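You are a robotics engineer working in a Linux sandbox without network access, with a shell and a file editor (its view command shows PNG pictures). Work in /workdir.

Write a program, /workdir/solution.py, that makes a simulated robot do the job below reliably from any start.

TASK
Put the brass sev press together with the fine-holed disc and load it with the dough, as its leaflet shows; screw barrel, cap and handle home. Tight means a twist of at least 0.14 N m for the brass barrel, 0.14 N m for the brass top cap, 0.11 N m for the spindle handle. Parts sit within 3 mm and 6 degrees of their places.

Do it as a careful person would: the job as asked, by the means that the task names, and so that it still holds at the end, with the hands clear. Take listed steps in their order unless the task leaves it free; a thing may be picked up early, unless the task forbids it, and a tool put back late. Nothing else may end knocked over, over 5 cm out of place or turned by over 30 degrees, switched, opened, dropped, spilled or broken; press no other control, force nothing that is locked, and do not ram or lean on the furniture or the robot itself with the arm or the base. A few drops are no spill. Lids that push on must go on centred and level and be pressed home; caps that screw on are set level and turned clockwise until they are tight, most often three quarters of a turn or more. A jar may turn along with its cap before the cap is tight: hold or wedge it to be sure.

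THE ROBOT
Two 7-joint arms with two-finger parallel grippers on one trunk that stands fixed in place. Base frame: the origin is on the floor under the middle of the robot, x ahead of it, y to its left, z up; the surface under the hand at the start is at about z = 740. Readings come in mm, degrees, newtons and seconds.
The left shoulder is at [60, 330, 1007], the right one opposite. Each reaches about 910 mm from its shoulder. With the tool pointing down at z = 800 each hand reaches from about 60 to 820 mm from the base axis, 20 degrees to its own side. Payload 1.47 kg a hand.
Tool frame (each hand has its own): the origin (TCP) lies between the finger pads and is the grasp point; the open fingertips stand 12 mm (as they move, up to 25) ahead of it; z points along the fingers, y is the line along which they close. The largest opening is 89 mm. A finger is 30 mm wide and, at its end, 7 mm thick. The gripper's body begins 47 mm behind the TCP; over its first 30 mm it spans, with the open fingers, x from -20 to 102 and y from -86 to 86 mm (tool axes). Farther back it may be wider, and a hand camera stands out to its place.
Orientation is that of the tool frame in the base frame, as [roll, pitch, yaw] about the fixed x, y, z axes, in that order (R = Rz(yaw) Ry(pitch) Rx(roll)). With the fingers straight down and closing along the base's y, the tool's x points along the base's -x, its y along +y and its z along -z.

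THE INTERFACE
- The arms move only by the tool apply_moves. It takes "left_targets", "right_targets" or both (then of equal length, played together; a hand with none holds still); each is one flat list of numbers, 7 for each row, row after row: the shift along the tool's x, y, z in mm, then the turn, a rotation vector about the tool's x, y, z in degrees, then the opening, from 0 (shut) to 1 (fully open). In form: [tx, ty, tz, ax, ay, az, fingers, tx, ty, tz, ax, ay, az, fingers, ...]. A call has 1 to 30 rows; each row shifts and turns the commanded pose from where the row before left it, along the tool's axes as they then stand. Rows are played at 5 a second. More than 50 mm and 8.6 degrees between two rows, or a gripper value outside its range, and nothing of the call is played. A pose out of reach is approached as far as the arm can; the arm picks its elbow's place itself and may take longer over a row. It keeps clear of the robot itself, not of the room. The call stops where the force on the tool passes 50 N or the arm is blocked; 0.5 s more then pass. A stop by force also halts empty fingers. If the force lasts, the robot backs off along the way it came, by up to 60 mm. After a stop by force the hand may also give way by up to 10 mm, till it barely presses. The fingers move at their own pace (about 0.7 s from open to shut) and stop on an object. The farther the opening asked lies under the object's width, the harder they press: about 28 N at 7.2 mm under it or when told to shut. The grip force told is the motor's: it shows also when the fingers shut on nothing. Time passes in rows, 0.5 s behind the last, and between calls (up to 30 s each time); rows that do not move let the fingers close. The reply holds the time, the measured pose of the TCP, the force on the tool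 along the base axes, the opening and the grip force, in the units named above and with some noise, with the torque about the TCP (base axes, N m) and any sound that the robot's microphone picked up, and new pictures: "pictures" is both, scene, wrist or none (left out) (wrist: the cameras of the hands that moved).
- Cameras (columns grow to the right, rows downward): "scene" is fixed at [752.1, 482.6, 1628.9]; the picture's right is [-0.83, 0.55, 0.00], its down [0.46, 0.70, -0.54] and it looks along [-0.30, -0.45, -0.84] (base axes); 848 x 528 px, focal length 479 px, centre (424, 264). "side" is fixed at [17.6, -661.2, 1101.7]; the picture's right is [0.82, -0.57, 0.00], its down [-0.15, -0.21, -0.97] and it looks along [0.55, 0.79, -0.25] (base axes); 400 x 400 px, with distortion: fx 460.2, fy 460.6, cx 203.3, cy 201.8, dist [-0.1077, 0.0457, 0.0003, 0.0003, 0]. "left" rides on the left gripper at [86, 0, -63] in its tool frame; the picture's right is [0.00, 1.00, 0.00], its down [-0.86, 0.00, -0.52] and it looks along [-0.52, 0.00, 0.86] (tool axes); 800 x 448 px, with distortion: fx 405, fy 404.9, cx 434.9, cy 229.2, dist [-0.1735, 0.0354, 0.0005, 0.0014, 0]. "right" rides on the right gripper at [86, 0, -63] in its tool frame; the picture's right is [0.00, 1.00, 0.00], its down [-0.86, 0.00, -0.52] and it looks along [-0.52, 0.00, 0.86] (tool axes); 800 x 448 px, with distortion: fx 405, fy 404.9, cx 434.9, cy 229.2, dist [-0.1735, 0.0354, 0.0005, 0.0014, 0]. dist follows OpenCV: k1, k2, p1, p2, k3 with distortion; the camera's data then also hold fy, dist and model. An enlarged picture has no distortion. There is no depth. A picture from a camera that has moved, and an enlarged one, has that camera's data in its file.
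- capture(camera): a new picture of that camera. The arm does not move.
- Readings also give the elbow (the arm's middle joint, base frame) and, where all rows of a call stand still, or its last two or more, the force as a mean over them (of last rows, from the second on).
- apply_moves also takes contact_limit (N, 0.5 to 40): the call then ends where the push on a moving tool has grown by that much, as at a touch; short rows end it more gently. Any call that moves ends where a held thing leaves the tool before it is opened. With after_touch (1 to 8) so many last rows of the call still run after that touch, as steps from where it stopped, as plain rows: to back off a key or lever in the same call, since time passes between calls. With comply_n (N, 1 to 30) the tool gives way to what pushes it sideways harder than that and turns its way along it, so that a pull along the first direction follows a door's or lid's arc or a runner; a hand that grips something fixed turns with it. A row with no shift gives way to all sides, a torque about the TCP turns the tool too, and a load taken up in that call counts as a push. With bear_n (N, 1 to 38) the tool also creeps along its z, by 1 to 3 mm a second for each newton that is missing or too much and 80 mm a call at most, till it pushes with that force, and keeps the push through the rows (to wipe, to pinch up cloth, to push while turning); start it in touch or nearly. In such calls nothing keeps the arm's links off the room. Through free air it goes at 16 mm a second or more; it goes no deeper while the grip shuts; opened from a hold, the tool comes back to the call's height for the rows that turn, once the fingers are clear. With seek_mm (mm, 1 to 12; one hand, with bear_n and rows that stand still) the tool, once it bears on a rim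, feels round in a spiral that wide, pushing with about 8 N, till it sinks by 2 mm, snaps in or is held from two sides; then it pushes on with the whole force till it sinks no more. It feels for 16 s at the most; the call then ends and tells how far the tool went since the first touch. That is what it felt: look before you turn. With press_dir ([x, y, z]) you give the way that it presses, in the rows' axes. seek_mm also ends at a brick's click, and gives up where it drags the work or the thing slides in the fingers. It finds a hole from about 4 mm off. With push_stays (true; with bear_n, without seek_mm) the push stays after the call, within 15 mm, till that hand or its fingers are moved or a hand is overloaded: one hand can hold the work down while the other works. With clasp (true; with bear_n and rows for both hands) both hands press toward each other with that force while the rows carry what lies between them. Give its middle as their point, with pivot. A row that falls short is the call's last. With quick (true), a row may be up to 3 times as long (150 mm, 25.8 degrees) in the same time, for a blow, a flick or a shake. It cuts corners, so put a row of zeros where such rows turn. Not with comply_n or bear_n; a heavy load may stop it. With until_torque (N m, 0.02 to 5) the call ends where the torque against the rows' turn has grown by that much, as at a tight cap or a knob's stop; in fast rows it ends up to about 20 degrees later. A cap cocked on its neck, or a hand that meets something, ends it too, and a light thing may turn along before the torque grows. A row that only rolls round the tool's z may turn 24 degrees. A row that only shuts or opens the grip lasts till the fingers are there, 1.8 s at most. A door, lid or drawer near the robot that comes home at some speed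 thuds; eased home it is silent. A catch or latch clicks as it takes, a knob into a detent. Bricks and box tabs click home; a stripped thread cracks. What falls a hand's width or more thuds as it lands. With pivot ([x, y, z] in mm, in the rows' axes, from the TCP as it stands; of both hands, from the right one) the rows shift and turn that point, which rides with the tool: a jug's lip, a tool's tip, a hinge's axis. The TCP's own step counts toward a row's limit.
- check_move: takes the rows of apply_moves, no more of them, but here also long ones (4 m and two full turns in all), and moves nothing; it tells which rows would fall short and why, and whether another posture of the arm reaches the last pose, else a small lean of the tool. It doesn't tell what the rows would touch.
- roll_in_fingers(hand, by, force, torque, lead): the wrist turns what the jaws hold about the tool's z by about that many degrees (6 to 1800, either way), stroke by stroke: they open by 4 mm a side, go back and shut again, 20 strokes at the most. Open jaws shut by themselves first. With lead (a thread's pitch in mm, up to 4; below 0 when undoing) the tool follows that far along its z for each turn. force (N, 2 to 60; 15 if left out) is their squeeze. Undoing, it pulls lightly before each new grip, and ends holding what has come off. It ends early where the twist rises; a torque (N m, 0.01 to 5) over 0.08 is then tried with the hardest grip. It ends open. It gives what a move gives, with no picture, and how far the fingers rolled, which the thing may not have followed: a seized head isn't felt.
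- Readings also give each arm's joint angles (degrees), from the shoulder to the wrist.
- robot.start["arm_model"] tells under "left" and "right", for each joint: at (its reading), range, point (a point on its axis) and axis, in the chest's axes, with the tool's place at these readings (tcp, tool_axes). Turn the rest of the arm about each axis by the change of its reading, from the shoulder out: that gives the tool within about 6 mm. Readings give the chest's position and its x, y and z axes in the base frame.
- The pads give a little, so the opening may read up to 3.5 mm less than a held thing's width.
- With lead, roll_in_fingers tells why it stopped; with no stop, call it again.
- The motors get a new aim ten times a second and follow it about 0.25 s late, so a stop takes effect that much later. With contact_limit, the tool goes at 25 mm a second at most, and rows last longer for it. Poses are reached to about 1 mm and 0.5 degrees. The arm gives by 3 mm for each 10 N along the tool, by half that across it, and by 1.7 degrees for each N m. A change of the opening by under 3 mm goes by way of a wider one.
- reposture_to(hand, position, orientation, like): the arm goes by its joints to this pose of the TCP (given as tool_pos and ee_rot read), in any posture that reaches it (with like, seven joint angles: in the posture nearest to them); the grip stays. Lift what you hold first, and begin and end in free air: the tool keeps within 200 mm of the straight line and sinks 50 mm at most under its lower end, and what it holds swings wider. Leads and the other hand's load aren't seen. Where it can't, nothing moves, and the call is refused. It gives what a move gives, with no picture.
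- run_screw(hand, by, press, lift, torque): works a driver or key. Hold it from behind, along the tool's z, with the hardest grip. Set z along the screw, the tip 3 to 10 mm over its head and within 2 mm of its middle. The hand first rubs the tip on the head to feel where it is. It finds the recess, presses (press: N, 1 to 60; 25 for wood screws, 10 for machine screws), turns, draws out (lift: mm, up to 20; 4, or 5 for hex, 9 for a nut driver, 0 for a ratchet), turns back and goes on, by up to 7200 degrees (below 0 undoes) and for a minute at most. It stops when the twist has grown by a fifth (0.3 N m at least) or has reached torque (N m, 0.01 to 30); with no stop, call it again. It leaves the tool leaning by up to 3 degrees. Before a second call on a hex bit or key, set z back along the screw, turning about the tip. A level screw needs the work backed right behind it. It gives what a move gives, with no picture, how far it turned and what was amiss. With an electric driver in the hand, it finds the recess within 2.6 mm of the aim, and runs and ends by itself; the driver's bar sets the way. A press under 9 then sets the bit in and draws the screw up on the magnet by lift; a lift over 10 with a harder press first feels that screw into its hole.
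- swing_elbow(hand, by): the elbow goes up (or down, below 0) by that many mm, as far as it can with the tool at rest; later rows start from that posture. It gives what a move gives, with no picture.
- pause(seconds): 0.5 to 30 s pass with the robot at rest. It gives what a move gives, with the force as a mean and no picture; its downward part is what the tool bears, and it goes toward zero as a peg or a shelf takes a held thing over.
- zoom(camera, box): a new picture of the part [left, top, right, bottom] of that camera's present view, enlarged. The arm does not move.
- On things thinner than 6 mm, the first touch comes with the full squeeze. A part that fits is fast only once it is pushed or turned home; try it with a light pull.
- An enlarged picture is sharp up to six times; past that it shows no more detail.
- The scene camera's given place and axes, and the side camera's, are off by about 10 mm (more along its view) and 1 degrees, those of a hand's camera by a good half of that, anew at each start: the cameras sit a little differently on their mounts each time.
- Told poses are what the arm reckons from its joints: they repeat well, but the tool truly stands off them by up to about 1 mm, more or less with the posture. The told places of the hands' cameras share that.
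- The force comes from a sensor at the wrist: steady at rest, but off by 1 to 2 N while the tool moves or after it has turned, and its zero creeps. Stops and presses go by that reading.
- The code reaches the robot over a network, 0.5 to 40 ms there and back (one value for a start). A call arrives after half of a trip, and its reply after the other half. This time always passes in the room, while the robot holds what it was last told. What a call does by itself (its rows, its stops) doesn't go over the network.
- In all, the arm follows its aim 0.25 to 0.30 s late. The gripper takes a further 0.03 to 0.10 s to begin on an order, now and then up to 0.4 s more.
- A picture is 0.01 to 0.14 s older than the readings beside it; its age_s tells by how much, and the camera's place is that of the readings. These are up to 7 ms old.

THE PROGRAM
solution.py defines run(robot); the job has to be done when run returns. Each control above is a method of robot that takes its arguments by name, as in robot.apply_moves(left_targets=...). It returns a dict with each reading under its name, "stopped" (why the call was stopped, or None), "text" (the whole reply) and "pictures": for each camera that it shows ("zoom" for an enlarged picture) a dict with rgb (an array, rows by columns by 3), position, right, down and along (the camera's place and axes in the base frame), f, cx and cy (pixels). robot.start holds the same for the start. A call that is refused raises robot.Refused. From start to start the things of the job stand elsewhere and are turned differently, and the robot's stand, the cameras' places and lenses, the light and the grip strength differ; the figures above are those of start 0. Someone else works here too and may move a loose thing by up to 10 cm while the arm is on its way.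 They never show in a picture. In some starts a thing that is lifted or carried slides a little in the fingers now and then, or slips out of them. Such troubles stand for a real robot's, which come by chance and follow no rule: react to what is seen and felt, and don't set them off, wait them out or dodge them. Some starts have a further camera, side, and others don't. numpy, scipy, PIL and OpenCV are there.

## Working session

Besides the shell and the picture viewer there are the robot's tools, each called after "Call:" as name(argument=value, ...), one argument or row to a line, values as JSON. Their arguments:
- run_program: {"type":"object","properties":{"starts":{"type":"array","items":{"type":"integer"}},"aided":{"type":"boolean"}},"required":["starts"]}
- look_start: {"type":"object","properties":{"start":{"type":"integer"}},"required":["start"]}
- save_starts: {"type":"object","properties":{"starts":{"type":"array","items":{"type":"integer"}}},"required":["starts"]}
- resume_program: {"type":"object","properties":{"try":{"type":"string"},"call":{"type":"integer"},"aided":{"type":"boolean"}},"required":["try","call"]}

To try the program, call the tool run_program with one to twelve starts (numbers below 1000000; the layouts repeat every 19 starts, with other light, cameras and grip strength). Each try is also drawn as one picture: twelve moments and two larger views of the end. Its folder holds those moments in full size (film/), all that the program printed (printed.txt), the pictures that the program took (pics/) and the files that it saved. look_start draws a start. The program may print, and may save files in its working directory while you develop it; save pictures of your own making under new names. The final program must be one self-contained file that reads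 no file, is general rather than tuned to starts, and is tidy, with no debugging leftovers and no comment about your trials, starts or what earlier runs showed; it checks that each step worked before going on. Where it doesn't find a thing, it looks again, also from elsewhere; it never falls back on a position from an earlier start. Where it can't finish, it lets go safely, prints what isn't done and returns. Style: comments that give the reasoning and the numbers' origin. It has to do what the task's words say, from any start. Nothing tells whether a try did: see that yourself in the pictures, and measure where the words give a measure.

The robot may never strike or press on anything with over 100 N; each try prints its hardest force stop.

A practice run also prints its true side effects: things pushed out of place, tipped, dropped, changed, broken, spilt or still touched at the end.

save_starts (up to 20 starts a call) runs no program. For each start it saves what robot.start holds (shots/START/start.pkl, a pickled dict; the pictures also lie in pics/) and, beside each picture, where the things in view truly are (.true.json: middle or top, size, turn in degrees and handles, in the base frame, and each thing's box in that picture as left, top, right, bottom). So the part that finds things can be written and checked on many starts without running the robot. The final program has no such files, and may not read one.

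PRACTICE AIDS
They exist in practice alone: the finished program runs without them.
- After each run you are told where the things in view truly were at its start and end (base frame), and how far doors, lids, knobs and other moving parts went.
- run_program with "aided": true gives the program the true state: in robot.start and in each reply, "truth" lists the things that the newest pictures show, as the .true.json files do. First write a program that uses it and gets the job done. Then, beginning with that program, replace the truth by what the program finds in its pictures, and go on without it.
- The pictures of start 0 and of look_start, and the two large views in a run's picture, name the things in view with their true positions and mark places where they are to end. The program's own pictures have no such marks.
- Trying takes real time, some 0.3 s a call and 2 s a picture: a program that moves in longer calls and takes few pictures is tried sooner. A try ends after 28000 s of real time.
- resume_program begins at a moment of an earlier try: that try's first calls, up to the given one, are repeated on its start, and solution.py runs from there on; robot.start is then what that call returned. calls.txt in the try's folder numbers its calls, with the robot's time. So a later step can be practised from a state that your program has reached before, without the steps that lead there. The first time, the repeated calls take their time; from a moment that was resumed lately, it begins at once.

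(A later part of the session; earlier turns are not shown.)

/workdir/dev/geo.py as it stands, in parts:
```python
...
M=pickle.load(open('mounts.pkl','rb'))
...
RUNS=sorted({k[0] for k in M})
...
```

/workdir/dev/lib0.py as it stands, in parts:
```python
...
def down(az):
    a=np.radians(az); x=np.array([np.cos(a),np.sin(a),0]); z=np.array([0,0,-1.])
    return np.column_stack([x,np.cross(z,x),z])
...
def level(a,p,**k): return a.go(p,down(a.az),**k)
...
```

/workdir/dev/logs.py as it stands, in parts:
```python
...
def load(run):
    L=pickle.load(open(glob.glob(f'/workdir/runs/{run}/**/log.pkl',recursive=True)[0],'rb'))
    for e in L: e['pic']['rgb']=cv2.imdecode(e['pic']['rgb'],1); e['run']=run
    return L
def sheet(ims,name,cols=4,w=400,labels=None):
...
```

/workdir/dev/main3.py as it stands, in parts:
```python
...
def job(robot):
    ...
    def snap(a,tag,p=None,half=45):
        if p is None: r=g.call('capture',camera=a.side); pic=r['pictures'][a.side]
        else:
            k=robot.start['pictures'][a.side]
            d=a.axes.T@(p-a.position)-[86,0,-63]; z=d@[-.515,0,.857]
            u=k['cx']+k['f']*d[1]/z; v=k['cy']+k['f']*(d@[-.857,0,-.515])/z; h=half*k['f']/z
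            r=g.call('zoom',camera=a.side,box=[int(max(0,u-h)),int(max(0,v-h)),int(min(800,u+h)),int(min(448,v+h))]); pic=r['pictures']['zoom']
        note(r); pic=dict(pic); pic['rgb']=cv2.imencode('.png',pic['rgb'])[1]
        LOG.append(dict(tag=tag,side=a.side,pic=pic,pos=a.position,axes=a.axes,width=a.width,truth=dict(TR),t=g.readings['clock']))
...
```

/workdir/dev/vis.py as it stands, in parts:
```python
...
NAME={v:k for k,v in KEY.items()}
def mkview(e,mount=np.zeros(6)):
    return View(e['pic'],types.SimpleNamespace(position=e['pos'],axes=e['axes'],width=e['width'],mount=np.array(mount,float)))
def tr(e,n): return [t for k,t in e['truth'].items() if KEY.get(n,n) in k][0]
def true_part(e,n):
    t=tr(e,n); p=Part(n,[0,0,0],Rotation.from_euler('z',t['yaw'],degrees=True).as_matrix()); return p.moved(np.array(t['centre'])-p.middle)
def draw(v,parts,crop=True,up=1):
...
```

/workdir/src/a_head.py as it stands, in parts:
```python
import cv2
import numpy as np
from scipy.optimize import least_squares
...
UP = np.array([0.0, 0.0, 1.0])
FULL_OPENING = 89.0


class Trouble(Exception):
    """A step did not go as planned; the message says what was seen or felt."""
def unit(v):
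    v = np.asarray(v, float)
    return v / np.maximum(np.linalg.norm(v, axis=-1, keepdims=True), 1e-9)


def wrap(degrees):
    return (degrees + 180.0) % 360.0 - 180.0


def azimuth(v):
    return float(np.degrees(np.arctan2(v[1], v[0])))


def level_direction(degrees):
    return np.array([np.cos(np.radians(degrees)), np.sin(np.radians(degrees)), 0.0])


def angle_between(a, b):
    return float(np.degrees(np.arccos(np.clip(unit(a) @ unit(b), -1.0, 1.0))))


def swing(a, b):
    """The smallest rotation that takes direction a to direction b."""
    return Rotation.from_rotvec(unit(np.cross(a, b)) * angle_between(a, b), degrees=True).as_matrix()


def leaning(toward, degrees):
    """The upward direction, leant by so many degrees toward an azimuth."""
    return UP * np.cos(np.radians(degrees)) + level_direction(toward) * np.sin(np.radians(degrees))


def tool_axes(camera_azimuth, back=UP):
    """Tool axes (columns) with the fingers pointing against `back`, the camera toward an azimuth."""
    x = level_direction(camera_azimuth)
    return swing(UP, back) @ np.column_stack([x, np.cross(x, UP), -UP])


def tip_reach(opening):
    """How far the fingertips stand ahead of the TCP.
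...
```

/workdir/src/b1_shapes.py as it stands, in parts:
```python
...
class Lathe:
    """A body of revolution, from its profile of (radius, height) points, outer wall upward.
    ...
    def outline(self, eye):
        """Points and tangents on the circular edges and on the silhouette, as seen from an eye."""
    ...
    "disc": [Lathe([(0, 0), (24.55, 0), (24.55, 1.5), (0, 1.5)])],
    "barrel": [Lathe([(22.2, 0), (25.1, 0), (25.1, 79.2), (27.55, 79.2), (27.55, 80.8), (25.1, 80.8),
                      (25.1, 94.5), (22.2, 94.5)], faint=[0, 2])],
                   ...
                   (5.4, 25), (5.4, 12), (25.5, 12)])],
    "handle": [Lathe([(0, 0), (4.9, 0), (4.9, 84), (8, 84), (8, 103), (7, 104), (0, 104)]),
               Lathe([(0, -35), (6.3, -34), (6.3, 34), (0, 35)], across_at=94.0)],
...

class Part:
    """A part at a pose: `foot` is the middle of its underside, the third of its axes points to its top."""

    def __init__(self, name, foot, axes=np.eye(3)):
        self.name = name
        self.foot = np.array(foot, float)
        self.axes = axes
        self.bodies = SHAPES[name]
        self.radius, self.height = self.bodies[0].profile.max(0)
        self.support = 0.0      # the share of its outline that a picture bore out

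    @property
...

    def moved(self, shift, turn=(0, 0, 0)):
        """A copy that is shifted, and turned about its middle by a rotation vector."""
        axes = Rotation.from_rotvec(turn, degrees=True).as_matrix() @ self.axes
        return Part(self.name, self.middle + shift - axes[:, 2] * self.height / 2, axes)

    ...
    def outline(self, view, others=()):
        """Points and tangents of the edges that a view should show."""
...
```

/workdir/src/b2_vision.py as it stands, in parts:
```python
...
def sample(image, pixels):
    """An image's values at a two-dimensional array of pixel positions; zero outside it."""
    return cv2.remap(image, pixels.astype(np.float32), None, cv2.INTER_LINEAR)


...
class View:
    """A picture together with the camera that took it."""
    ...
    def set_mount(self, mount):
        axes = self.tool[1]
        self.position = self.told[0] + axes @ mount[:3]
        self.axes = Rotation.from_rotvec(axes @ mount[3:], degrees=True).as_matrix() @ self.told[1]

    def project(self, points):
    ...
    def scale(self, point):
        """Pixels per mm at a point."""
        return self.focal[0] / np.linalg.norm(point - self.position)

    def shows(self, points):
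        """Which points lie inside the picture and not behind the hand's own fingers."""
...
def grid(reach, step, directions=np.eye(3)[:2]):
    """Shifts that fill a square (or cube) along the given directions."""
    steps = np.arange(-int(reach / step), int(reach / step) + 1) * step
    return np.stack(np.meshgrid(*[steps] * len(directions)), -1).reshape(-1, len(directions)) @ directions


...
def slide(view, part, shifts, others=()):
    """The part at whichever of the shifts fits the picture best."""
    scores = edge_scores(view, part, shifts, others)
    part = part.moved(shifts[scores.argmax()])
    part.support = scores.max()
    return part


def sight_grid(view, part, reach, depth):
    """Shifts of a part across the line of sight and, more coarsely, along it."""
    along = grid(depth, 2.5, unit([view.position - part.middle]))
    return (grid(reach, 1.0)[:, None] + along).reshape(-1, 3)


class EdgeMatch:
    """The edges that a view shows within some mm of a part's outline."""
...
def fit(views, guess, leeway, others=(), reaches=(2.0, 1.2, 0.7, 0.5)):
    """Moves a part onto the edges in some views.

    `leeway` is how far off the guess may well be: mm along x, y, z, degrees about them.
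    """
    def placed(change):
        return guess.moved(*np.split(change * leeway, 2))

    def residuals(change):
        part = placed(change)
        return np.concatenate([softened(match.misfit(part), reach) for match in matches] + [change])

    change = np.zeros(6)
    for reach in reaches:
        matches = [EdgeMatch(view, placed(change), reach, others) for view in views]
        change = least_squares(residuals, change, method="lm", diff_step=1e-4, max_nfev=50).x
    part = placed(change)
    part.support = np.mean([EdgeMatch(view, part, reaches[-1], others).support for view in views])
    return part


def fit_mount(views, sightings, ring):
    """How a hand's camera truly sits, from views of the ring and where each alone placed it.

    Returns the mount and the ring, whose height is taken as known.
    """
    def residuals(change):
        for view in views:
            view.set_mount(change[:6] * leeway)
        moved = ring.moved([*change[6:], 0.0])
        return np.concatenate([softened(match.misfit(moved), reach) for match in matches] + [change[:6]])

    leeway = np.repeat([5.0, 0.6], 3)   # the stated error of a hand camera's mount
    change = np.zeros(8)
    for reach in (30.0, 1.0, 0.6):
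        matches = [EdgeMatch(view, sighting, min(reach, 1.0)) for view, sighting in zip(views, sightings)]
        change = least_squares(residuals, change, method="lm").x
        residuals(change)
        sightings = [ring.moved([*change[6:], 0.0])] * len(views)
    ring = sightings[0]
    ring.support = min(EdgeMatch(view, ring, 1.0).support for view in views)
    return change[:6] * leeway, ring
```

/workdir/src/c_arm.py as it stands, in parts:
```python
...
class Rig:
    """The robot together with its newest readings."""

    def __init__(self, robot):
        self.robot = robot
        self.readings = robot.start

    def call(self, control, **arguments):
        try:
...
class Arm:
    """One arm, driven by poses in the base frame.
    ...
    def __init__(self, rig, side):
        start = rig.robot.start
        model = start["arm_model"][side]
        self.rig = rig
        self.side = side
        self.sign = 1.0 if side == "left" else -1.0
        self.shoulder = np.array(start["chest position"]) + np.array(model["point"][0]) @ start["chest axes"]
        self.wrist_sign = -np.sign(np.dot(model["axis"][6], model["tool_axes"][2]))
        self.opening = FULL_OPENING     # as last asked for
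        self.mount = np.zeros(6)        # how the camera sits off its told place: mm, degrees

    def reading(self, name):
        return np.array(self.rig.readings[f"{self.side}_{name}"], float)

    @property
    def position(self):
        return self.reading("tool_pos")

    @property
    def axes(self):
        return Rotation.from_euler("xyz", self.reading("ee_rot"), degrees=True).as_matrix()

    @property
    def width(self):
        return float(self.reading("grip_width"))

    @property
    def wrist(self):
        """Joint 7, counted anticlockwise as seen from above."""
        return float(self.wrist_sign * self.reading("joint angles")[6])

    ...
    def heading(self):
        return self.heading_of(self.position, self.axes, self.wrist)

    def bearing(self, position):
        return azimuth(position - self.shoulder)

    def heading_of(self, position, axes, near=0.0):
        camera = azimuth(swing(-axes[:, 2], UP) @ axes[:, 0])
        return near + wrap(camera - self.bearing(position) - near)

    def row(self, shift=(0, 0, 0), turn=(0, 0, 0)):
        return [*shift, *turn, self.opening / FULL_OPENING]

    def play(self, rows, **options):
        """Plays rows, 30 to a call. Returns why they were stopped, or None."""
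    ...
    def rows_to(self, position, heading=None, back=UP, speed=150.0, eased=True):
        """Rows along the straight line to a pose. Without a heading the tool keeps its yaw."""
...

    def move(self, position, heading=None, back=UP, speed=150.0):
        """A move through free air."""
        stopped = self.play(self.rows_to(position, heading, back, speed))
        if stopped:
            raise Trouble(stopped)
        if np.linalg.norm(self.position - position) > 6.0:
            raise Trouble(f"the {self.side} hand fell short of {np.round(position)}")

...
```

```bash
cd /workdir && python - <<'EOF'
s=open('src/b1_shapes.py').read()
i=s.index('    "barrel": [L'); j=s.index('    "dough"')
s=s[:i]+'''    "barrel": [Lathe([(22.3, 0), (25.1, 0), (25.1, 75), (27.75, 75), (27.75, 78.9), (25.1, 78.9),
                      (25.1, 93.8), (22.3, 93.8)], faint=[0, 2])],
'''+s[j:]
i=s.index('    "handle": [L'); j=s.index('}\n\n\nclass Part')
s=s[:i]+'''    "handle": [Lathe([(0, 0), (5, 0), (5, 84), (8, 84), (8, 102.2), (6.05, 104.3), (0, 104.3)]),
               Lathe([(0, -33.5), (6.5, -33.5), (6.5, 33.5), (0, 33.5)], across_at=95.0)],
    "stand": [Lathe([(6.8, 0), (22.1, 0), (22.1, 30), (6.8, 30)], faint=[0])],
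'''+s[j:]
s=s.replace('''    def moved(self, shift''','''    def skeleton(self):
        """Points on all its circular edges."""
        return np.vstack([body.outline(body.origin)[0] for body in self.bodies]) @ self.axes.T + self.foot

    def rested(self, level):
        """A copy whose lowest point lies at that height."""
        return self.moved(UP * (level - self.skeleton()[:, 2].min()))

    def moved(self, shift''')
open('src/b1_shapes.py','w').write(s)
EOF
cd dev; cat > t3.py <<'EOF'
from geo import *
def warmth(rgb):
    c=cv2.GaussianBlur(rgb.astype(np.float32),(0,0),1.5); return (c[...,0]-c[...,2])/(c[...,0]+c[...,2]+20)
ims=[]
for run in RUNS[:8]:
    E=[e for e in load(run) if e['tag']=='survey']; e=E[[0,3,1,4][len(ims)//2%4]]
    ims+= [e['pic']['rgb'], cv2.applyColorMap(np.clip((warmth(e['pic']['rgb'])+.4)*212,0,255).astype(np.uint8),cv2.COLORMAP_TURBO)[...,::-1].copy()]
    v=mkview(e,M[run,e['side']]); W=warmth(v.rgb); b=np.array(tr(e,'board')['centre']); s=1 if e['side']=='left' else -1
    g=lambda p:'%.2f'%np.median(sample(W,v.project((np.array(p)+grid(6,2))[None])))
    print(run,'board',g(b+[-100,s*120,-10]),'table',g(b+[-200,s*200,-20]),'block',g(b+[0,s*40,4]),[(n,g(true_part(e,n).middle)) for n in('barrel','dough','piston','cap') if v.shows(true_part(e,n).middle)])
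sheet(ims,'s.png',4,420)
EOF
python t3.py
```

```text
015_start0 board 0.00 table 0.00 block 0.35 [('barrel', '0.15')]
015_start3 board -0.08 table 0.00 block 0.28 [('barrel', '0.07'), ('dough', '0.47')]
015_start7 board -0.08 table 0.00 block 0.35 [('dough', '0.49'), ('cap', '0.67')]
016_start12 board -0.09 table 0.00 block 0.32 [('dough', '0.51'), ('piston', '0.18'), ('cap', '0.68')]
016_start16 board -0.18 table 0.39 block 0.31 [('barrel', '0.63'), ('dough', '0.48'), ('piston', '0.58'), ('cap', '0.59')]
016_start24 board 0.07 table 0.12 block 0.39 [('barrel', '0.54'), ('dough', '0.54'), ('piston', '0.70'), ('cap', '0.70')]
016_start28 board -0.14 table 0.00 block 0.31 [('barrel', '0.49'), ('piston', '0.52'), ('cap', '0.58')]
016_start3 board -0.11 table 0.00 block 0.30 [('barrel', '0.57'), ('dough', '0.46'), ('piston', '0.61'), ('cap', '0.25')]
```

View /workdir/my/s.png

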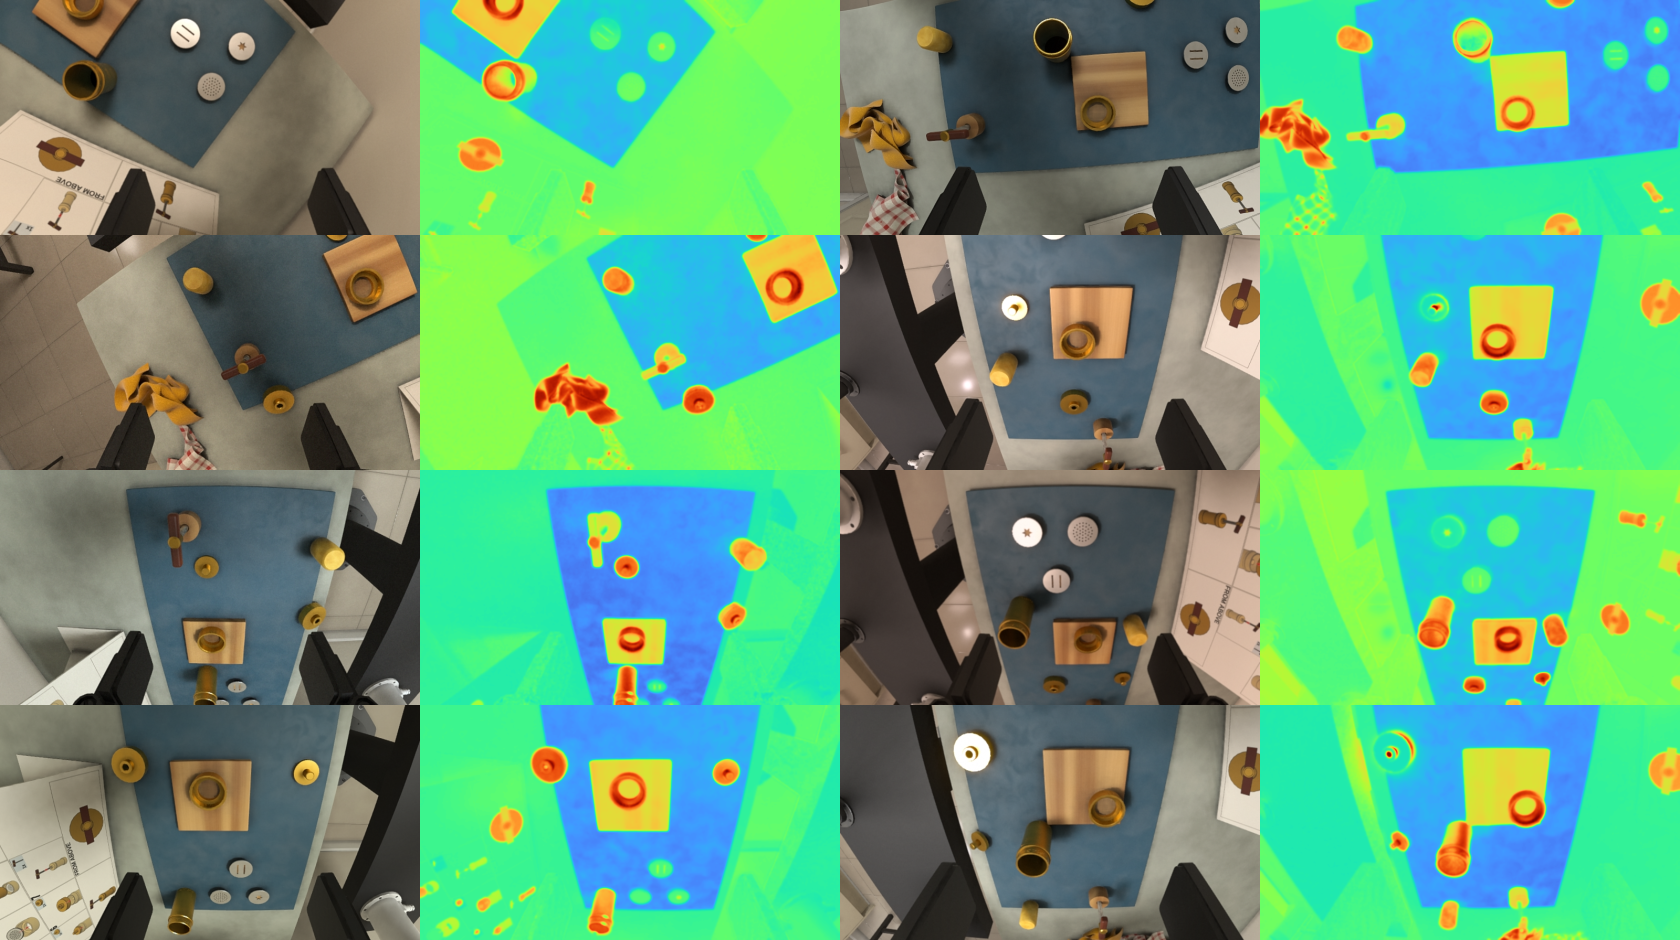

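```bash
cd /workdir && cat > src/b3_search.py <<'EOF'


# ----------------------------------------------------------------------------
# Finding things in a picture
# ----------------------------------------------------------------------------

def warmth(view):
    """How much redder than the blue board each pixel is: the table 0.25, wood 0.5, brass and dough 0.7."""
    colour = cv2.GaussianBlur(view.rgb.astype(np.float32), (0, 0), 1.5)
    red_for_blue = (colour[..., 0] - colour[..., 2]) / (colour[..., 0] + colour[..., 2] + 20.0)
    return red_for_blue - np.percentile(red_for_blue, 1.0)


class Board:
    """The blue board on which the parts are laid out, pieced together from wide views."""

    CELL = 5.0

    def __init__(self):
        x, y = np.meshgrid(np.arange(100.0, 950.0, self.CELL), np.arange(-700.0, 700.0, self.CELL))
        self.cells = np.dstack([x, y, np.full_like(x, BOARD_TOP)])
        self.blue = np.zeros(x.shape, np.uint8)
        self.middle = self.sides = self.half_size = None

    def add(self, view):
        seen = view.shows(self.cells)
        values = sample(warmth(view), view.project(self.cells))
        # Where the board is out of view, nothing stands out as blue from the rest.
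        if not seen.any() or np.percentile(values[seen], 75) < 0.2:
            return
        self.blue |= cv2.morphologyEx(np.uint8(seen & (values < 0.11)), cv2.MORPH_OPEN, np.ones((5, 5)))
        count, labels, stats, _ = cv2.connectedComponentsWithStats(self.blue)
        if count > 1:
            areas = stats[1:, cv2.CC_STAT_AREA]
            patches = np.isin(labels, 1 + np.flatnonzero(areas > 0.1 * areas.max()))
            middle, size, turn = cv2.minAreaRect(np.float32(self.cells[patches][:, :2]))
            self.middle = np.array([*middle, BOARD_TOP])
            self.sides = np.array([level_direction(turn), level_direction(turn + 90)])
            self.half_size = np.array(size) / 2

    def outside(self, points):
        """How far points lie beyond the board's edge; negative on the board."""
        return (np.abs((points - self.middle) @ self.sides.T) - self.half_size).max(-1)


def spots_in(view, board, height, margin, known=()):
    """Places at some height, about 25 mm apart, where a view shows something that isn't yet accounted for."""
    points = board.cells[::2, ::2] + UP * (height - BOARD_TOP)
    warm = warmth(view)
    striking = np.float32((warm > 0.45) | (view.rgb.min(2) > 235))    # coloured, or white with glare
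    not_blue = np.float32(warm > 0.17)
    for part in known:
        hull = cv2.convexHull(np.int32(view.project(part.skeleton())))
        for mask in (striking, not_blue):
            cv2.fillConvexPoly(mask, hull, 0.0)
    pixels, outside = view.project(points), board.outside(points)
    weight = cv2.blur(sample(striking, pixels) + sample(not_blue, pixels) * (outside < -20.0), (3, 3))
    weight *= view.shows(points) & (outside < margin)
    spots = []
    while weight.max() > 0.3:
        spots.append(points[np.unravel_index(weight.argmax(), weight.shape)])
        weight[np.linalg.norm(points - spots[-1], axis=2) < 25.0] = 0.0
    return spots


def attitudes(tilts, step):
    """Axes that are tilted by the given angles toward all sides, about `step` degrees apart.

    Their x stays level, as the bar of a handle does that lies on the table.
    """
    return [Rotation.from_euler("xz", (tilt, side), degrees=True).as_matrix()
            for tilt in tilts
            for side in np.linspace(0, 360, int(360 * np.sin(np.radians(tilt)) / step) + 1, endpoint=False)]


def best_guesses(view, name, level, spots, poses, count):
    """The few places and poses at which a wide view looks most like a part resting at some level."""
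    guesses = []
    for axes in poses:
        part = Part(name, UP * level, axes).rested(level)
        guesses += [slide(view, part.moved((spot - part.middle) * LEVEL), grid(18.0, 2.0)) for spot in spots]
    best = []
    for guess in sorted(guesses, key=lambda guess: -guess.support):
        if guess.support > 0.25 and all(np.linalg.norm(guess.top - other.top) > 20.0 for other in best):
            best.append(guess)
    return best[:count]


def recognise(view, guess, reach, lean=0.0, others=()):
    """A part's pose in a close view, from a guess that may be off by `reach` mm and `lean` degrees."""
    turns = attitudes(np.arange(0.0, lean + 1.0, 10.0), 12.0)
    guesses = [guess.moved(0, guess.axes @ np.degrees(np.cross(UP, axes[:, 2]))) for axes in turns]
    if guess.name == "handle" and reach > 5.0:
        guesses += [guess.moved(0, guess.up * spin) for spin in range(-85, 95, 5)]
    part = max((slide(view, each, grid(reach, 1.25), others) for each in guesses), key=lambda each: each.support)
    part = slide(view, part, sight_grid(view, part, 4.0, min(reach, 16.0)), others)
    return fit([view], part, np.array([3.0, 3.0, 3.0, 4.0, 4.0, 4.0]), others, (2.5, 2.0, 1.2, 0.7, 0.5))


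def count_holes(view, disc):
    """The number of small holes in a disc."""
    face = grid(20.0, 0.2, disc.axes.T[:2]).reshape(201, 201, 3) + disc.top
    grey = sample(cv2.cvtColor(view.rgb, cv2.COLOR_RGB2GRAY).astype(np.float32), view.project(face))
    steel = cv2.morphologyEx(grey, cv2.MORPH_CLOSE, np.ones((19, 19)))
    stats = cv2.connectedComponentsWithStats(np.uint8(cv2.blur(grey, (3, 3)) < 0.8 * steel))[2][1:]
    sizes = stats[:, [cv2.CC_STAT_WIDTH, cv2.CC_STAT_HEIGHT]] * 0.2
    return int(np.all((sizes > 0.9) & (sizes < 4.0), axis=1).sum())
EOF
python - <<'EOF'
s=open('src/a_head.py').read()
s=s.replace('''FULL_OPENING = 89.0
''','''LEVEL = np.array([1.0, 1.0, 0.0])
FULL_OPENING = 89.0

# The table's height is the stated one; the board on it is 10 mm thick, and the
# wooden block under the foot ring another 14 mm.
TABLE_TOP = 740.0
BOARD_TOP = TABLE_TOP + 10.0
BLOCK_TOP = BOARD_TOP + 14.0
''')
open('src/a_head.py','w').write(s)
EOF
cd dev; cat > t4.py <<'EOF'
from geo import *
import json
o=[]
for i in range(19):
    s=pickle.load(open(f'../shots/{i}/start.pkl','rb')); b=Board()
    for p in s['pictures'].values(): b.add(View(p))
    T={}
    for f in glob.glob(f'../shots/{i}/**/*.true.json',recursive=True):
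        d=json.load(open(f)); d=d.get('things',d.get('truth',[])) if isinstance(d,dict) else d
        for t in d: T[t['name']]=t
    o.append(str(np.r_[(b.middle-T['blue board']['centre'])[:2],np.sort(b.half_size)].astype(int).tolist()).replace(' ',''))
print(*o)
from collections import defaultdict
S=defaultdict(list); t0=time.time(); nv=0
for run in RUNS[3:]:
    E=[e for e in load(run) if e['tag']=='survey']; E=[E[i] for i in(0,1,3,4)]; V=[mkview(e,M[run,e['side']]) for e in E]; b=Board()
    for v in V: b.add(v)
    for e,v in zip(E,V):
        nv+=1
        for n in('ring','disc','barrel','dough','piston','cap','stand'):
            p=true_part(e,n) if n!='stand' else Part('stand',true_part(e,'handle').foot)
            lv=BLOCK_TOP if n in('ring','disc') else BOARD_TOP
            sp=spots_in(v,b,lv+p.height/2,40); G=best_guesses(v,n,lv,sp,[np.eye(3)],5)
            if v.shows(p.skeleton()).mean()>.95:
                d=[np.linalg.norm((g.middle-p.middle)[:2])<9 for g in G]
                S[n].append('%d:%d/%d'%(d.index(True),100*G[d.index(True)].support,100*max([g.support for g,k in zip(G,d) if not k]+[0])) if any(d) else 'MISS%s'%run[9:])
            else: S[n+' absent'].append('%d'%(100*G[0].support) if G else '-')
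for k,v in sorted(S.items()): print(k,*v)
print((time.time()-t0)/nv,len(sp))
EOF
python t4.py
```

```text
[4,-8,172,322] [5,-3,177,325] [-2,-10,172,329] [2,1,170,327] [8,10,172,329] [-5,-5,175,325] [1,5,172,322] [0,-9,177,327] [2,2,172,337] [2,0,180,315] [2,4,174,334] [0,-5,169,329] [8,10,175,337] [22,-3,174,332] [1,-7,176,327] [-7,-19,179,329] [0,3,172,332] [9,9,179,337] [1,-8,172,327]
barrel 0:80/51 0:84/51 0:79/41 0:78/41 0:83/44 0:80/38 0:83/45 0:78/44 MISS28 0:76/41 0:84/45 0:86/40 0:81/45 0:81/42 0:80/41 0:77/51 0:80/50 0:73/42 0:61/34 0:82/50 0:78/49
barrel absent 94 52 73 77 43 44 76 74 80 78 64
cap 0:73/42 0:74/44 0:75/43 0:49/38 0:48/40 0:51/39 0:74/47 0:72/39 0:74/44 MISS28 0:76/44 0:76/39 MISS3 0:80/44 0:79/50 0:75/36 0:77/47 0:71/36 0:71/37 0:78/43 MISS36 0:67/37 0:69/28 0:80/48 0:76/45
cap absent 42 52 35 65 43 39 32
disc 2:95/95 2:96/98 1:93/94 2:97/97 1:93/94 2:96/98 MISS28 2:95/97 MISS3 2:97/98 1:94/94 2:92/96 2:95/96 2:86/96 1:86/89 1:97/98
disc absent 94 76 91 76 92 84 95 73 96 79 94 76 95 71 86 78
dough 0:82/47 0:85/55 0:81/54 0:85/56 0:80/50 0:73/51 0:74/53 0:80/44 0:79/54 0:80/52 0:76/55 0:84/43 0:78/46 0:62/51 0:73/36 1:73/79 0:71/55 MISS36 0:83/48 0:80/41 0:73/46 0:82/48
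dough absent 41 83 78 56 50 43 52 65 36 88
piston 0:77/62 0:76/46 0:76/43 0:84/45 0:68/47 0:72/43 0:68/46 0:74/44 0:71/47 0:70/47 0:82/51 0:83/46 0:75/44 0:83/48 1:46/54 1:48/51 4:34/50 0:42/42 0:78/53 0:70/41 0:81/60 0:82/42 0:72/42 0:77/40 0:62/37 0:70/52 0:69/44
piston absent 42 63 42 78 42
ring 0:70/57 0:77/59 0:69/62 0:77/60 0:64/58 0:61/59 0:66/55 0:70/46 0:71/51 0:65/57 2:62/69 0:74/62 0:77/56 0:73/61 0:62/48 0:69/51 0:71/64 0:71/56 0:70/66 0:72/62 0:62/56 0:67/58 0:61/61 0:75/51 0:72/57 0:74/52 1:57/64 0:64/56 2:48/55 0:49/49 0:70/60 0:71/49
stand 0:69/60 0:79/64 1:52/56 0:75/57 0:61/54 0:74/65 1:63/73 0:64/62 1:65/65 0:76/59 2:53/62 0:74/54 0:69/53 0:72/55 1:54/58 0:77/56
stand absent 65 63 50 84 56 71 59 63 53 81 58 87 60 67 42 67
5.703358307480812 62
```

```bash
cd /workdir/dev; cat > t5.py <<'EOF'
from geo import *
ims=[];lab=[]
for run in ('016_start28','016_start3','016_start36'):
    E=[e for e in load(run) if e['tag']=='survey']; E=[E[i] for i in(0,1,3,4)]; V=[mkview(e,M[run,e['side']]) for e in E]; b=Board()
    for v in V: b.add(v)
    for e,v in zip(E,V):
        for n in('disc','barrel','dough','piston','cap'):
            p=true_part(e,n)
            if v.shows(p.skeleton()).mean()<=.95: continue
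            lv=BLOCK_TOP if n in('ring','disc') else BOARD_TOP
            sp=spots_in(v,b,lv+p.height/2,40); G=best_guesses(v,n,lv,sp,[np.eye(3)],5)
            d=[np.linalg.norm((g.middle-p.middle)[:2])<9 for g in G]
            if not d[0]: ims.append(cv2.getRectSubPix(draw(v,[p],False,3),(360,360),tuple(v.project(p.middle)*3))); lab.append('%s %d %.0f'%(n,b.outside(p.middle),min(np.linalg.norm(s-p.middle) for s in sp)))
sheet(ims,'s.png',6,220,lab)
EOF
python t5.py
```

```text
(no output)
```

View /workdir/my/s.png

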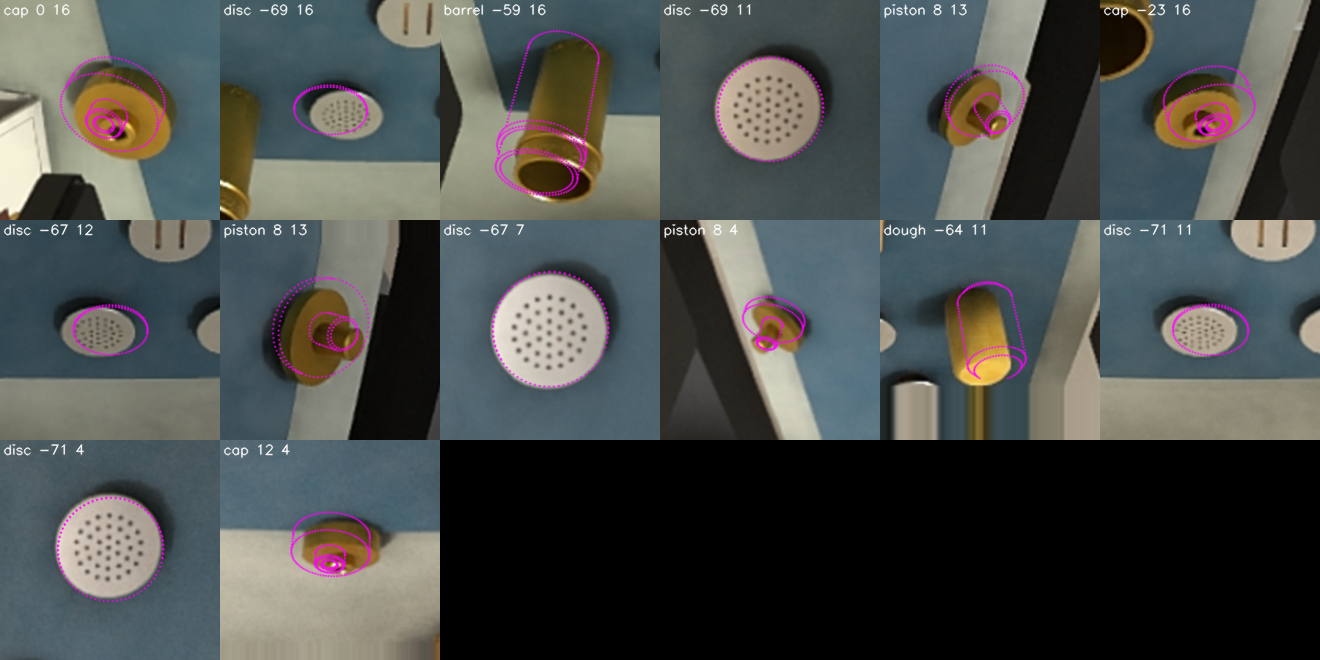

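```bash
cd /workdir/dev; cat > t6.py <<'EOF'
from geo import *
from collections import defaultdict
rng=np.random.default_rng(0); S=defaultdict(list); F=defaultdict(list)
ORDER=['ring','disc','barrel','dough','piston','cap','handle']
for run in RUNS[3:]:
    seen=set()
    for e in load(run):
        w=e['tag'].split()
        if w[0] not in('hover','around','held','after','regrip') or e['tag'] in seen: continue
        seen.add(e['tag']); n=NAME[w[1]]; v=mkview(e,M[run,e['side']]); p=true_part(e,n); loose=w[0] in('hover','around')
        O=([Part('stand',p.foot)] if n=='handle' else []) if loose else [true_part(e,k) for k in ORDER[:ORDER.index(n)] if k in('ring','barrel','cap')]
        q=recognise(v,p.moved(rng.uniform(-3,3,3)),8 if w[0]=='hover' else 5,30 if w[0]=='hover' and n in('cap','piston') or tr(e,n)['tilt']>5 else 0,O)
        S[n,w[0]].append([q.support,*(e['axes'].T@(q.middle-p.middle))[:2],q.foot[2] if w[0]=='after' else (q.middle-p.middle)[2],q.tilt-tr(e,n)['tilt']])
        if w[0]=='held':
            t=fit([v],slide(v,O[-1],grid(5,.7),[q]+O[:-1]),np.array([2,2,.1,0,0,0]),[q]+O[:-1]); S[n,'target'].append([t.support,*(e['axes'].T@(t.foot-O[-1].foot))[:2],0,0])
        if w[0]=='hover':
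            for k in ORDER[:-1]+['stand']:
                if k!=n: F[k].append((recognise(v,Part(k,p.foot),16).support,n))
for k,a in S.items():
    a=np.array(a); print(*k,'sup %.2f/%.2f'%(a[:,0].mean(),a[:,0].min()),'xy %.1f %.1f'%tuple(np.abs(a[:,1:3]).max(0)),'z %.1f+-%.1f'%(np.median(a[:,3]),a[:,3].std()),'tilt %.1f'%np.abs(a[:,4]).max())
for k,a in F.items(): print(k,'false',*['%.2f %s'%x for x in sorted(a)[-3:]])
EOF
time python t6.py
```

```text
disc hover sup 0.94/0.92 xy 2.1 1.1 z -1.1+-0.7 tilt 0.9
disc around sup 0.98/0.97 xy 2.0 1.1 z 0.0+-0.2 tilt 1.2
disc held sup 0.94/0.88 xy 2.6 0.8 z -0.2+-0.4 tilt 0.8
disc target sup 0.63/0.58 xy 1.9 0.8 z 0.0+-0.0 tilt 0.0
disc after sup 0.06/0.00 xy 11.5 7.4 z 767.5+-1.3 tilt 1.6
barrel hover sup 0.88/0.83 xy 1.0 0.8 z -0.2+-0.2 tilt 0.2
barrel around sup 0.90/0.88 xy 0.9 0.8 z 0.5+-0.2 tilt 0.3
barrel held sup 0.87/0.84 xy 1.2 1.2 z -0.1+-0.3 tilt 0.6
barrel target sup 0.68/0.56 xy 1.3 0.9 z 0.0+-0.0 tilt 0.0
barrel regrip sup 0.90/0.87 xy 1.8 0.8 z 0.3+-0.2 tilt 0.5
barrel after sup 0.90/0.88 xy 1.1 0.7 z 774.8+-0.2 tilt 0.3
dough hover sup 0.82/0.74 xy 0.7 1.1 z -0.4+-0.5 tilt 0.4
dough around sup 0.83/0.80 xy 0.9 1.6 z 0.5+-0.4 tilt 0.3
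dough held sup 0.79/0.74 xy 1.3 1.5 z -0.0+-0.3 tilt 0.7
dough target sup 0.75/0.63 xy 1.4 1.9 z 0.0+-0.0 tilt 0.0
dough after sup 0.73/0.55 xy 6.1 3.0 z 770.8+-1.3 tilt 8.4
piston hover sup 0.91/0.87 xy 3.0 0.9 z -0.0+-0.7 tilt 0.7
piston around sup 0.92/0.88 xy 3.0 0.9 z 0.8+-0.6 tilt 0.6
piston held sup 0.86/0.52 xy 10.0 1.0 z 0.1+-0.7 tilt 5.4
piston target sup 0.82/0.65 xy 3.6 0.8 z 0.0+-0.0 tilt 0.0
piston after sup 0.82/0.73 xy 2.6 0.8 z 833.1+-0.5 tilt 0.4
cap hover sup 0.91/0.88 xy 1.2 1.7 z -0.1+-0.5 tilt 0.9
cap around sup 0.91/0.88 xy 1.3 1.2 z 0.6+-0.3 tilt 0.5
cap held sup 0.86/0.82 xy 1.2 1.4 z 0.3+-0.5 tilt 0.5
cap target sup 0.71/0.56 xy 2.9 1.2 z 0.0+-0.0 tilt 0.0
cap regrip sup 0.88/0.76 xy 1.9 1.4 z 0.6+-0.4 tilt 0.4
cap after sup 0.91/0.89 xy 0.8 1.2 z 857.9+-0.4 tilt 0.4
handle hover sup 0.77/0.74 xy 1.3 0.9 z 0.5+-0.6 tilt 1.1
handle around sup 0.77/0.71 xy 1.2 0.6 z 0.7+-1.2 tilt 1.8
handle held sup 0.77/0.76 xy 2.7 0.7 z 0.8+-1.1 tilt 0.9
handle target sup 0.81/0.78 xy 1.0 1.0 z 0.0+-0.0 tilt 0.0
handle regrip sup 0.84/0.81 xy 1.0 1.3 z 0.8+-0.3 tilt 1.1
handle after sup 0.82/0.79 xy 1.7 1.1 z 863.3+-0.2 tilt 0.8
ring false 0.34 cap 0.40 cap 0.40 cap
barrel false 0.23 piston 0.23 disc 0.24 cap
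dough false 0.51 handle 0.51 handle 0.63 cap
piston false 0.47 cap 0.48 cap 0.51 handle
cap false 0.23 barrel 0.24 handle 0.26 piston
stand false 0.75 handle 0.77 handle 0.80 handle
disc false 0.96 piston 0.96 piston 1.00 piston
real	1m21.853s
user	1m21.649s
sys	0m1.285s
```

```bash
cd /workdir && python - <<'EOF'
s=open('src/b2_vision.py').read()
i=s.index('def fit_mount')
s=s[:i]+'''def fit_mount(matches, ring):
    """How a hand's camera truly sits, from the ring's edges as seen from several poses.

    Returns the mount, the ring (whose height is taken as known) and the worst view's misfit in mm.
    """
    def misfits(change):
        for match in matches:
            match.view.set_mount(change[:6] * leeway)
        return [match.misfit(ring.moved([*change[6:], 0.0])) for match in matches]

    # The stated error of a hand camera's mount. All edges of a view share the arm's
    # own error, so together they count for no more than a few measurements.
    leeway = np.repeat([6.0, 0.6], 3)
    change = least_squares(lambda change: np.append(np.concatenate(misfits(change)) / 1.2, change[:6]),
                           np.zeros(8), method="lm").x
    worst = max(np.median(np.abs(misfit)) for misfit in misfits(change))
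    return change[:6] * leeway, ring.moved([*change[6:], 0.0]), worst
'''
s=s.replace(', method="lm", diff_step=1e-4, max_nfev=50)',', method="lm", max_nfev=50)')
open('src/b2_vision.py','w').write(s)

s=open('src/b3_search.py').read()
s=s.replace('''    best = []
    for guess in sorted''','''    for guess in guesses:
        guess.support *= view.shows(guess.skeleton()[::4]).mean()
    best = []
    for guess in sorted''').replace('guess.support > 0.25','guess.support > 0.4')
open('src/b3_search.py','w').write(s)

s=open('src/a_head.py').read()
s=s.replace('import cv2\n','''"""Puts the brass sev press together and loads it with the dough.

The leaflet's order is: foot ring, fine-holed disc, barrel, dough, piston, cap,
spindle handle. The press is built where its foot ring stands.

Every part is a turned shape, so it is found by fitting that shape's outline to
the edges in a hand camera's picture. The fits leave as little as half a
millimetre of room, so each camera is first calibrated on the foot ring, and a
held part and its seat are measured in one picture just before they meet.

The ring stands loose. It is kept from turning along by pressing the press onto
the wooden block while a part is screwed in.
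"""

from collections import namedtuple

import cv2
''')
open('src/a_head.py','w').write(s)

s=open('src/c_arm.py').read()
s=s.replace('''# how the camera sits off its told place: mm, degrees
''','''# how the camera sits off its told place: mm, degrees
        self.first_view = View(start["pictures"][side], self)
''')
i=s.index('    def move(')
s=s[:i]+'''    def reaches(self, position, back=UP):
        """Whether a pose is within reach.

        By the arm's model, the two long links add up to 649 mm, and the wrist lies
        247 mm behind the TCP and 76 mm beside the tool's axis.
        """
        out = position + back * 247.0 - self.shoulder
        along = out @ back
        return 170.0 < np.hypot(along, np.linalg.norm(out - back * along) - 76.0) < 645.0

    def move(self, position, heading=None, back=UP, speed=150.0):
        """A move through free air. A second pass makes up for a start in touch with something."""
        for _ in range(2):
            stopped = self.play(self.rows_to(position, heading, back, speed))
            if stopped:
                raise Trouble(stopped)
            if np.linalg.norm(self.position - position) < 2.0:
                return
        if np.linalg.norm(self.position - position) > 5.0:
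            raise Trouble(f"the {self.side} hand fell short of {np.round(position)}")

    def feel_to(self, position, back=UP, speed=25.0, limit=4.0):
        """A slow move that ends at the first touch. Returns whether it touched."""
        stopped = self.play(self.rows_to(position, None, back, speed, eased=False), contact_limit=limit)
        if stopped and "as was asked" not in stopped:
            raise Trouble(stopped)
        return bool(stopped)

    def settle_at(self, position, back=UP):
        """Arrives within about 0.35 mm sideways.

        The joints stick and slip, so each arrival is some 0.4 mm off and a tiny step
        does nothing. Each correction therefore rides on a hop of 3 mm.
        """
        self.feel_to(position, back)
        for _ in range(5):
            error = (position - self.position) * LEVEL
            if np.linalg.norm(error) < 0.35:
                break
            stopped = self.play([self.row(self.axes.T @ step) for step in (0.7 * error + 3 * UP, -3 * UP)])
            if stopped:
                raise Trouble(stopped)

    def rise(self, height):
        """Straight up until the TCP is at least that high."""
        if self.position[2] < height - 2.0:
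            self.move(at_height(self.position, height), back=self.back, speed=100.0)

    def grip(self, opening):
        self.opening = float(np.clip(opening, 0.0, FULL_OPENING))
        self.play([self.row()] * 2)

    def holds(self, width):
        """Whether the fingers have stopped on a thing that wide; the pads give up to 3.5 mm."""
        return self.width > self.opening + 1.5 and -3.5 < self.width - width < 2.5

    def roll(self, clockwise):
        """Turns the hand quickly about its own axis, in free air."""
        count = int(abs(clockwise) / 22.0) + 1
        stopped = self.play([self.row(turn=(0, 0, clockwise / count))] * count + [self.row()])
        if stopped:
            raise Trouble(stopped)

    def bear(self, rows, force, **options):
        """Plays rows while pushing straight down with a force. The push stays afterwards.

        Under load the arm gives way mostly by pivoting at the shoulder. Its aim has
        to creep along that arc, or the push would also shove the work outward.
        """
        out = self.position - self.shoulder
        arc = unit(level_direction(azimuth(out)) * out[2] - UP * np.hypot(out[0], out[1]))
        self.bearing_down = True
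        return self.play(rows, bear_n=force, press_dir=(self.axes.T @ arc).tolist(), push_stays=True, **options)

    def ease(self):
        """Takes a lasting push back; opened under it, the hand would plunge."""
        if self.bearing_down:
            self.bear([self.row()] * 6, 1.5)
            self.bearing_down = False

    def twist(self, centre, clockwise, force, step=8.4, **options):
        """Turns about the vertical through a point while bearing down. Returns whether the torque ended it."""
        if not self.bearing_down:
            self.bear([self.row()] * 4, force)
        count = int(clockwise / step) + 1
        turn = self.axes.T @ -UP * clockwise / count
        # Gives way to the sideways force, by the stated 0.15 mm a newton, lest the work be dragged.
        give = self.axes.T @ (0.15 * self.reading("force") * LEVEL)
        pivot = self.axes.T @ ((centre - self.position) * LEVEL)
        rows = [self.row(give, turn)] + [self.row(turn=turn)] * (count - 1)
        stopped = self.bear(rows, force, pivot=pivot.tolist(), **options)
        if stopped and "torque grew" not in stopped:
            raise Trouble(stopped)
        return bool(stopped)

    def look(self):
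        return View(self.rig.call("capture", camera=self.side)["pictures"][self.side], self)

    def zoom(self, part, margin):
        """An enlarged view of a part, with so many mm to spare all round."""
        # The camera rides on the tool, so the start's view serves to place the box.
        camera = self.first_view
        camera.set_mount(self.mount)
        points = (part.skeleton() - self.position) @ self.axes @ camera.tool[1].T + camera.tool[0]
        pixels, spare = camera.project(points), margin * camera.scale(points.mean(0))
        box = np.clip([pixels.min(0) - spare, pixels.max(0) + spare], 0, camera.rgb.shape[1::-1]).astype(int)
        if np.any(box[1] - box[0] < 16):
            return self.look()
        return View(self.rig.call("zoom", camera=self.side, box=box.ravel().tolist())["pictures"]["zoom"], self)


def clearance(position, axes, opening, points):
    """How far the gripper, at a pose and on its way there along its z, stays from some points."""
    local = (points - position) @ axes
    local[:, 1] = np.abs(local[:, 1])
    boxes = np.array([((-15, opening / 2, -20), (15, opening / 2 + 14, tip_reach(opening))),     # finger
                      ((-20, -50, -50), (20, opening / 2 + 42, -18)),                           # its links
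                      ((-22, -50, -80), (22, 86, -47)),                                         # body
                      ((-50, -50, -300), (50, 55, -80)),                                        # wrist
                      ((0, -50, -300), (104, 30, -45))])                                        # camera
    beyond = np.maximum(boxes[:, :1] - local, local - boxes[:, 1:])
    return float(np.min(np.linalg.norm(np.maximum(beyond, 0), axis=2) + np.minimum(beyond.max(2), 0)))
'''
s=s.replace('''    @property
    def width(self):''','''    @property
    def back(self):
        """The direction from the fingertips to the wrist."""
        return -self.axes[:, 2]

    @property
    def width(self):''')
s=s.replace('''# as last asked for
''','''# as last asked for
        self.bearing_down = False
''')
s=s.replace('''        return self.heading_of(self.position, self.axes, self.wrist)
''','''        camera = azimuth(swing(self.back, UP) @ self.axes[:, 0])
        return self.wrist + wrap(camera - self.bearing(self.position) - self.wrist)
''')
i=s.index('    def heading_of'); j=s.index('    def row(')
s=s[:i]+s[j:]
open('src/c_arm.py','w').write(s)
s=open('src/a_head.py').read()
s=s.replace('''def angle_between''','''def at_height(point, height):
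    return np.array([point[0], point[1], height])


def angle_between''')
open('src/a_head.py','w').write(s)
EOF
cat > src/d_bench.py <<'EOF'


# ----------------------------------------------------------------------------
# Knowing where things are
# ----------------------------------------------------------------------------

STEPS = ("disc", "barrel", "dough", "piston", "cap", "handle")

# The height of each part's foot over the ring's foot in the finished press.
HOME = {"ring": 0.0, "disc": 8.0, "barrel": 10.8, "dough": 9.5, "piston": 69.3, "cap": 94.0, "handle": 99.0}

# The right shape finds edges along three quarters of its outline or more, a wrong one along about half.
SURE = 0.67

# With the TCP this high the fingertips pass 15 mm over the capped press and all loose things.
TRAVEL_HEIGHT = BLOCK_TOP + 160.0
# From here a hand's camera sees the whole depth of the board.
SURVEY_HEIGHT = BOARD_TOP + 280.0

# The tilts at which a part can come to rest: on the board's edge or the block's, on its side, upside down.
FALLEN_TILTS = {"disc": (15, 30), "barrel": (15, 75, 90, 105, 180), "dough": (20, 75, 90), "handle": (75, 88, 100),
                "piston": (20, 40, 90, 110, 130, 150, 180), "cap": (15, 30, 90, 155, 180)}


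class Bench:
    """The two arms and what they have found out about the table."""

    def __init__(self, robot):
        self.rig = Rig(robot)
        self.arms = [Arm(self.rig, "right"), Arm(self.rig, "left")]
        self.arm = None         # the arm at work; the other one is parked
        self.board = Board()
        self.loose = {}         # the parts that lie about, by name
        self.others = []        # the spare discs and the handle's stand
        self.base = None        # the foot of the ring
        self.built = ["ring"]
        for picture in robot.start["pictures"].values():
            self.board.add(View(picture))

    def at_home(self, name):
        return Part(name, self.base + UP * HOME[name])

    def press(self):
        """The outer parts of the press as it now stands, from the bottom up."""
        if self.base is None:
            return []
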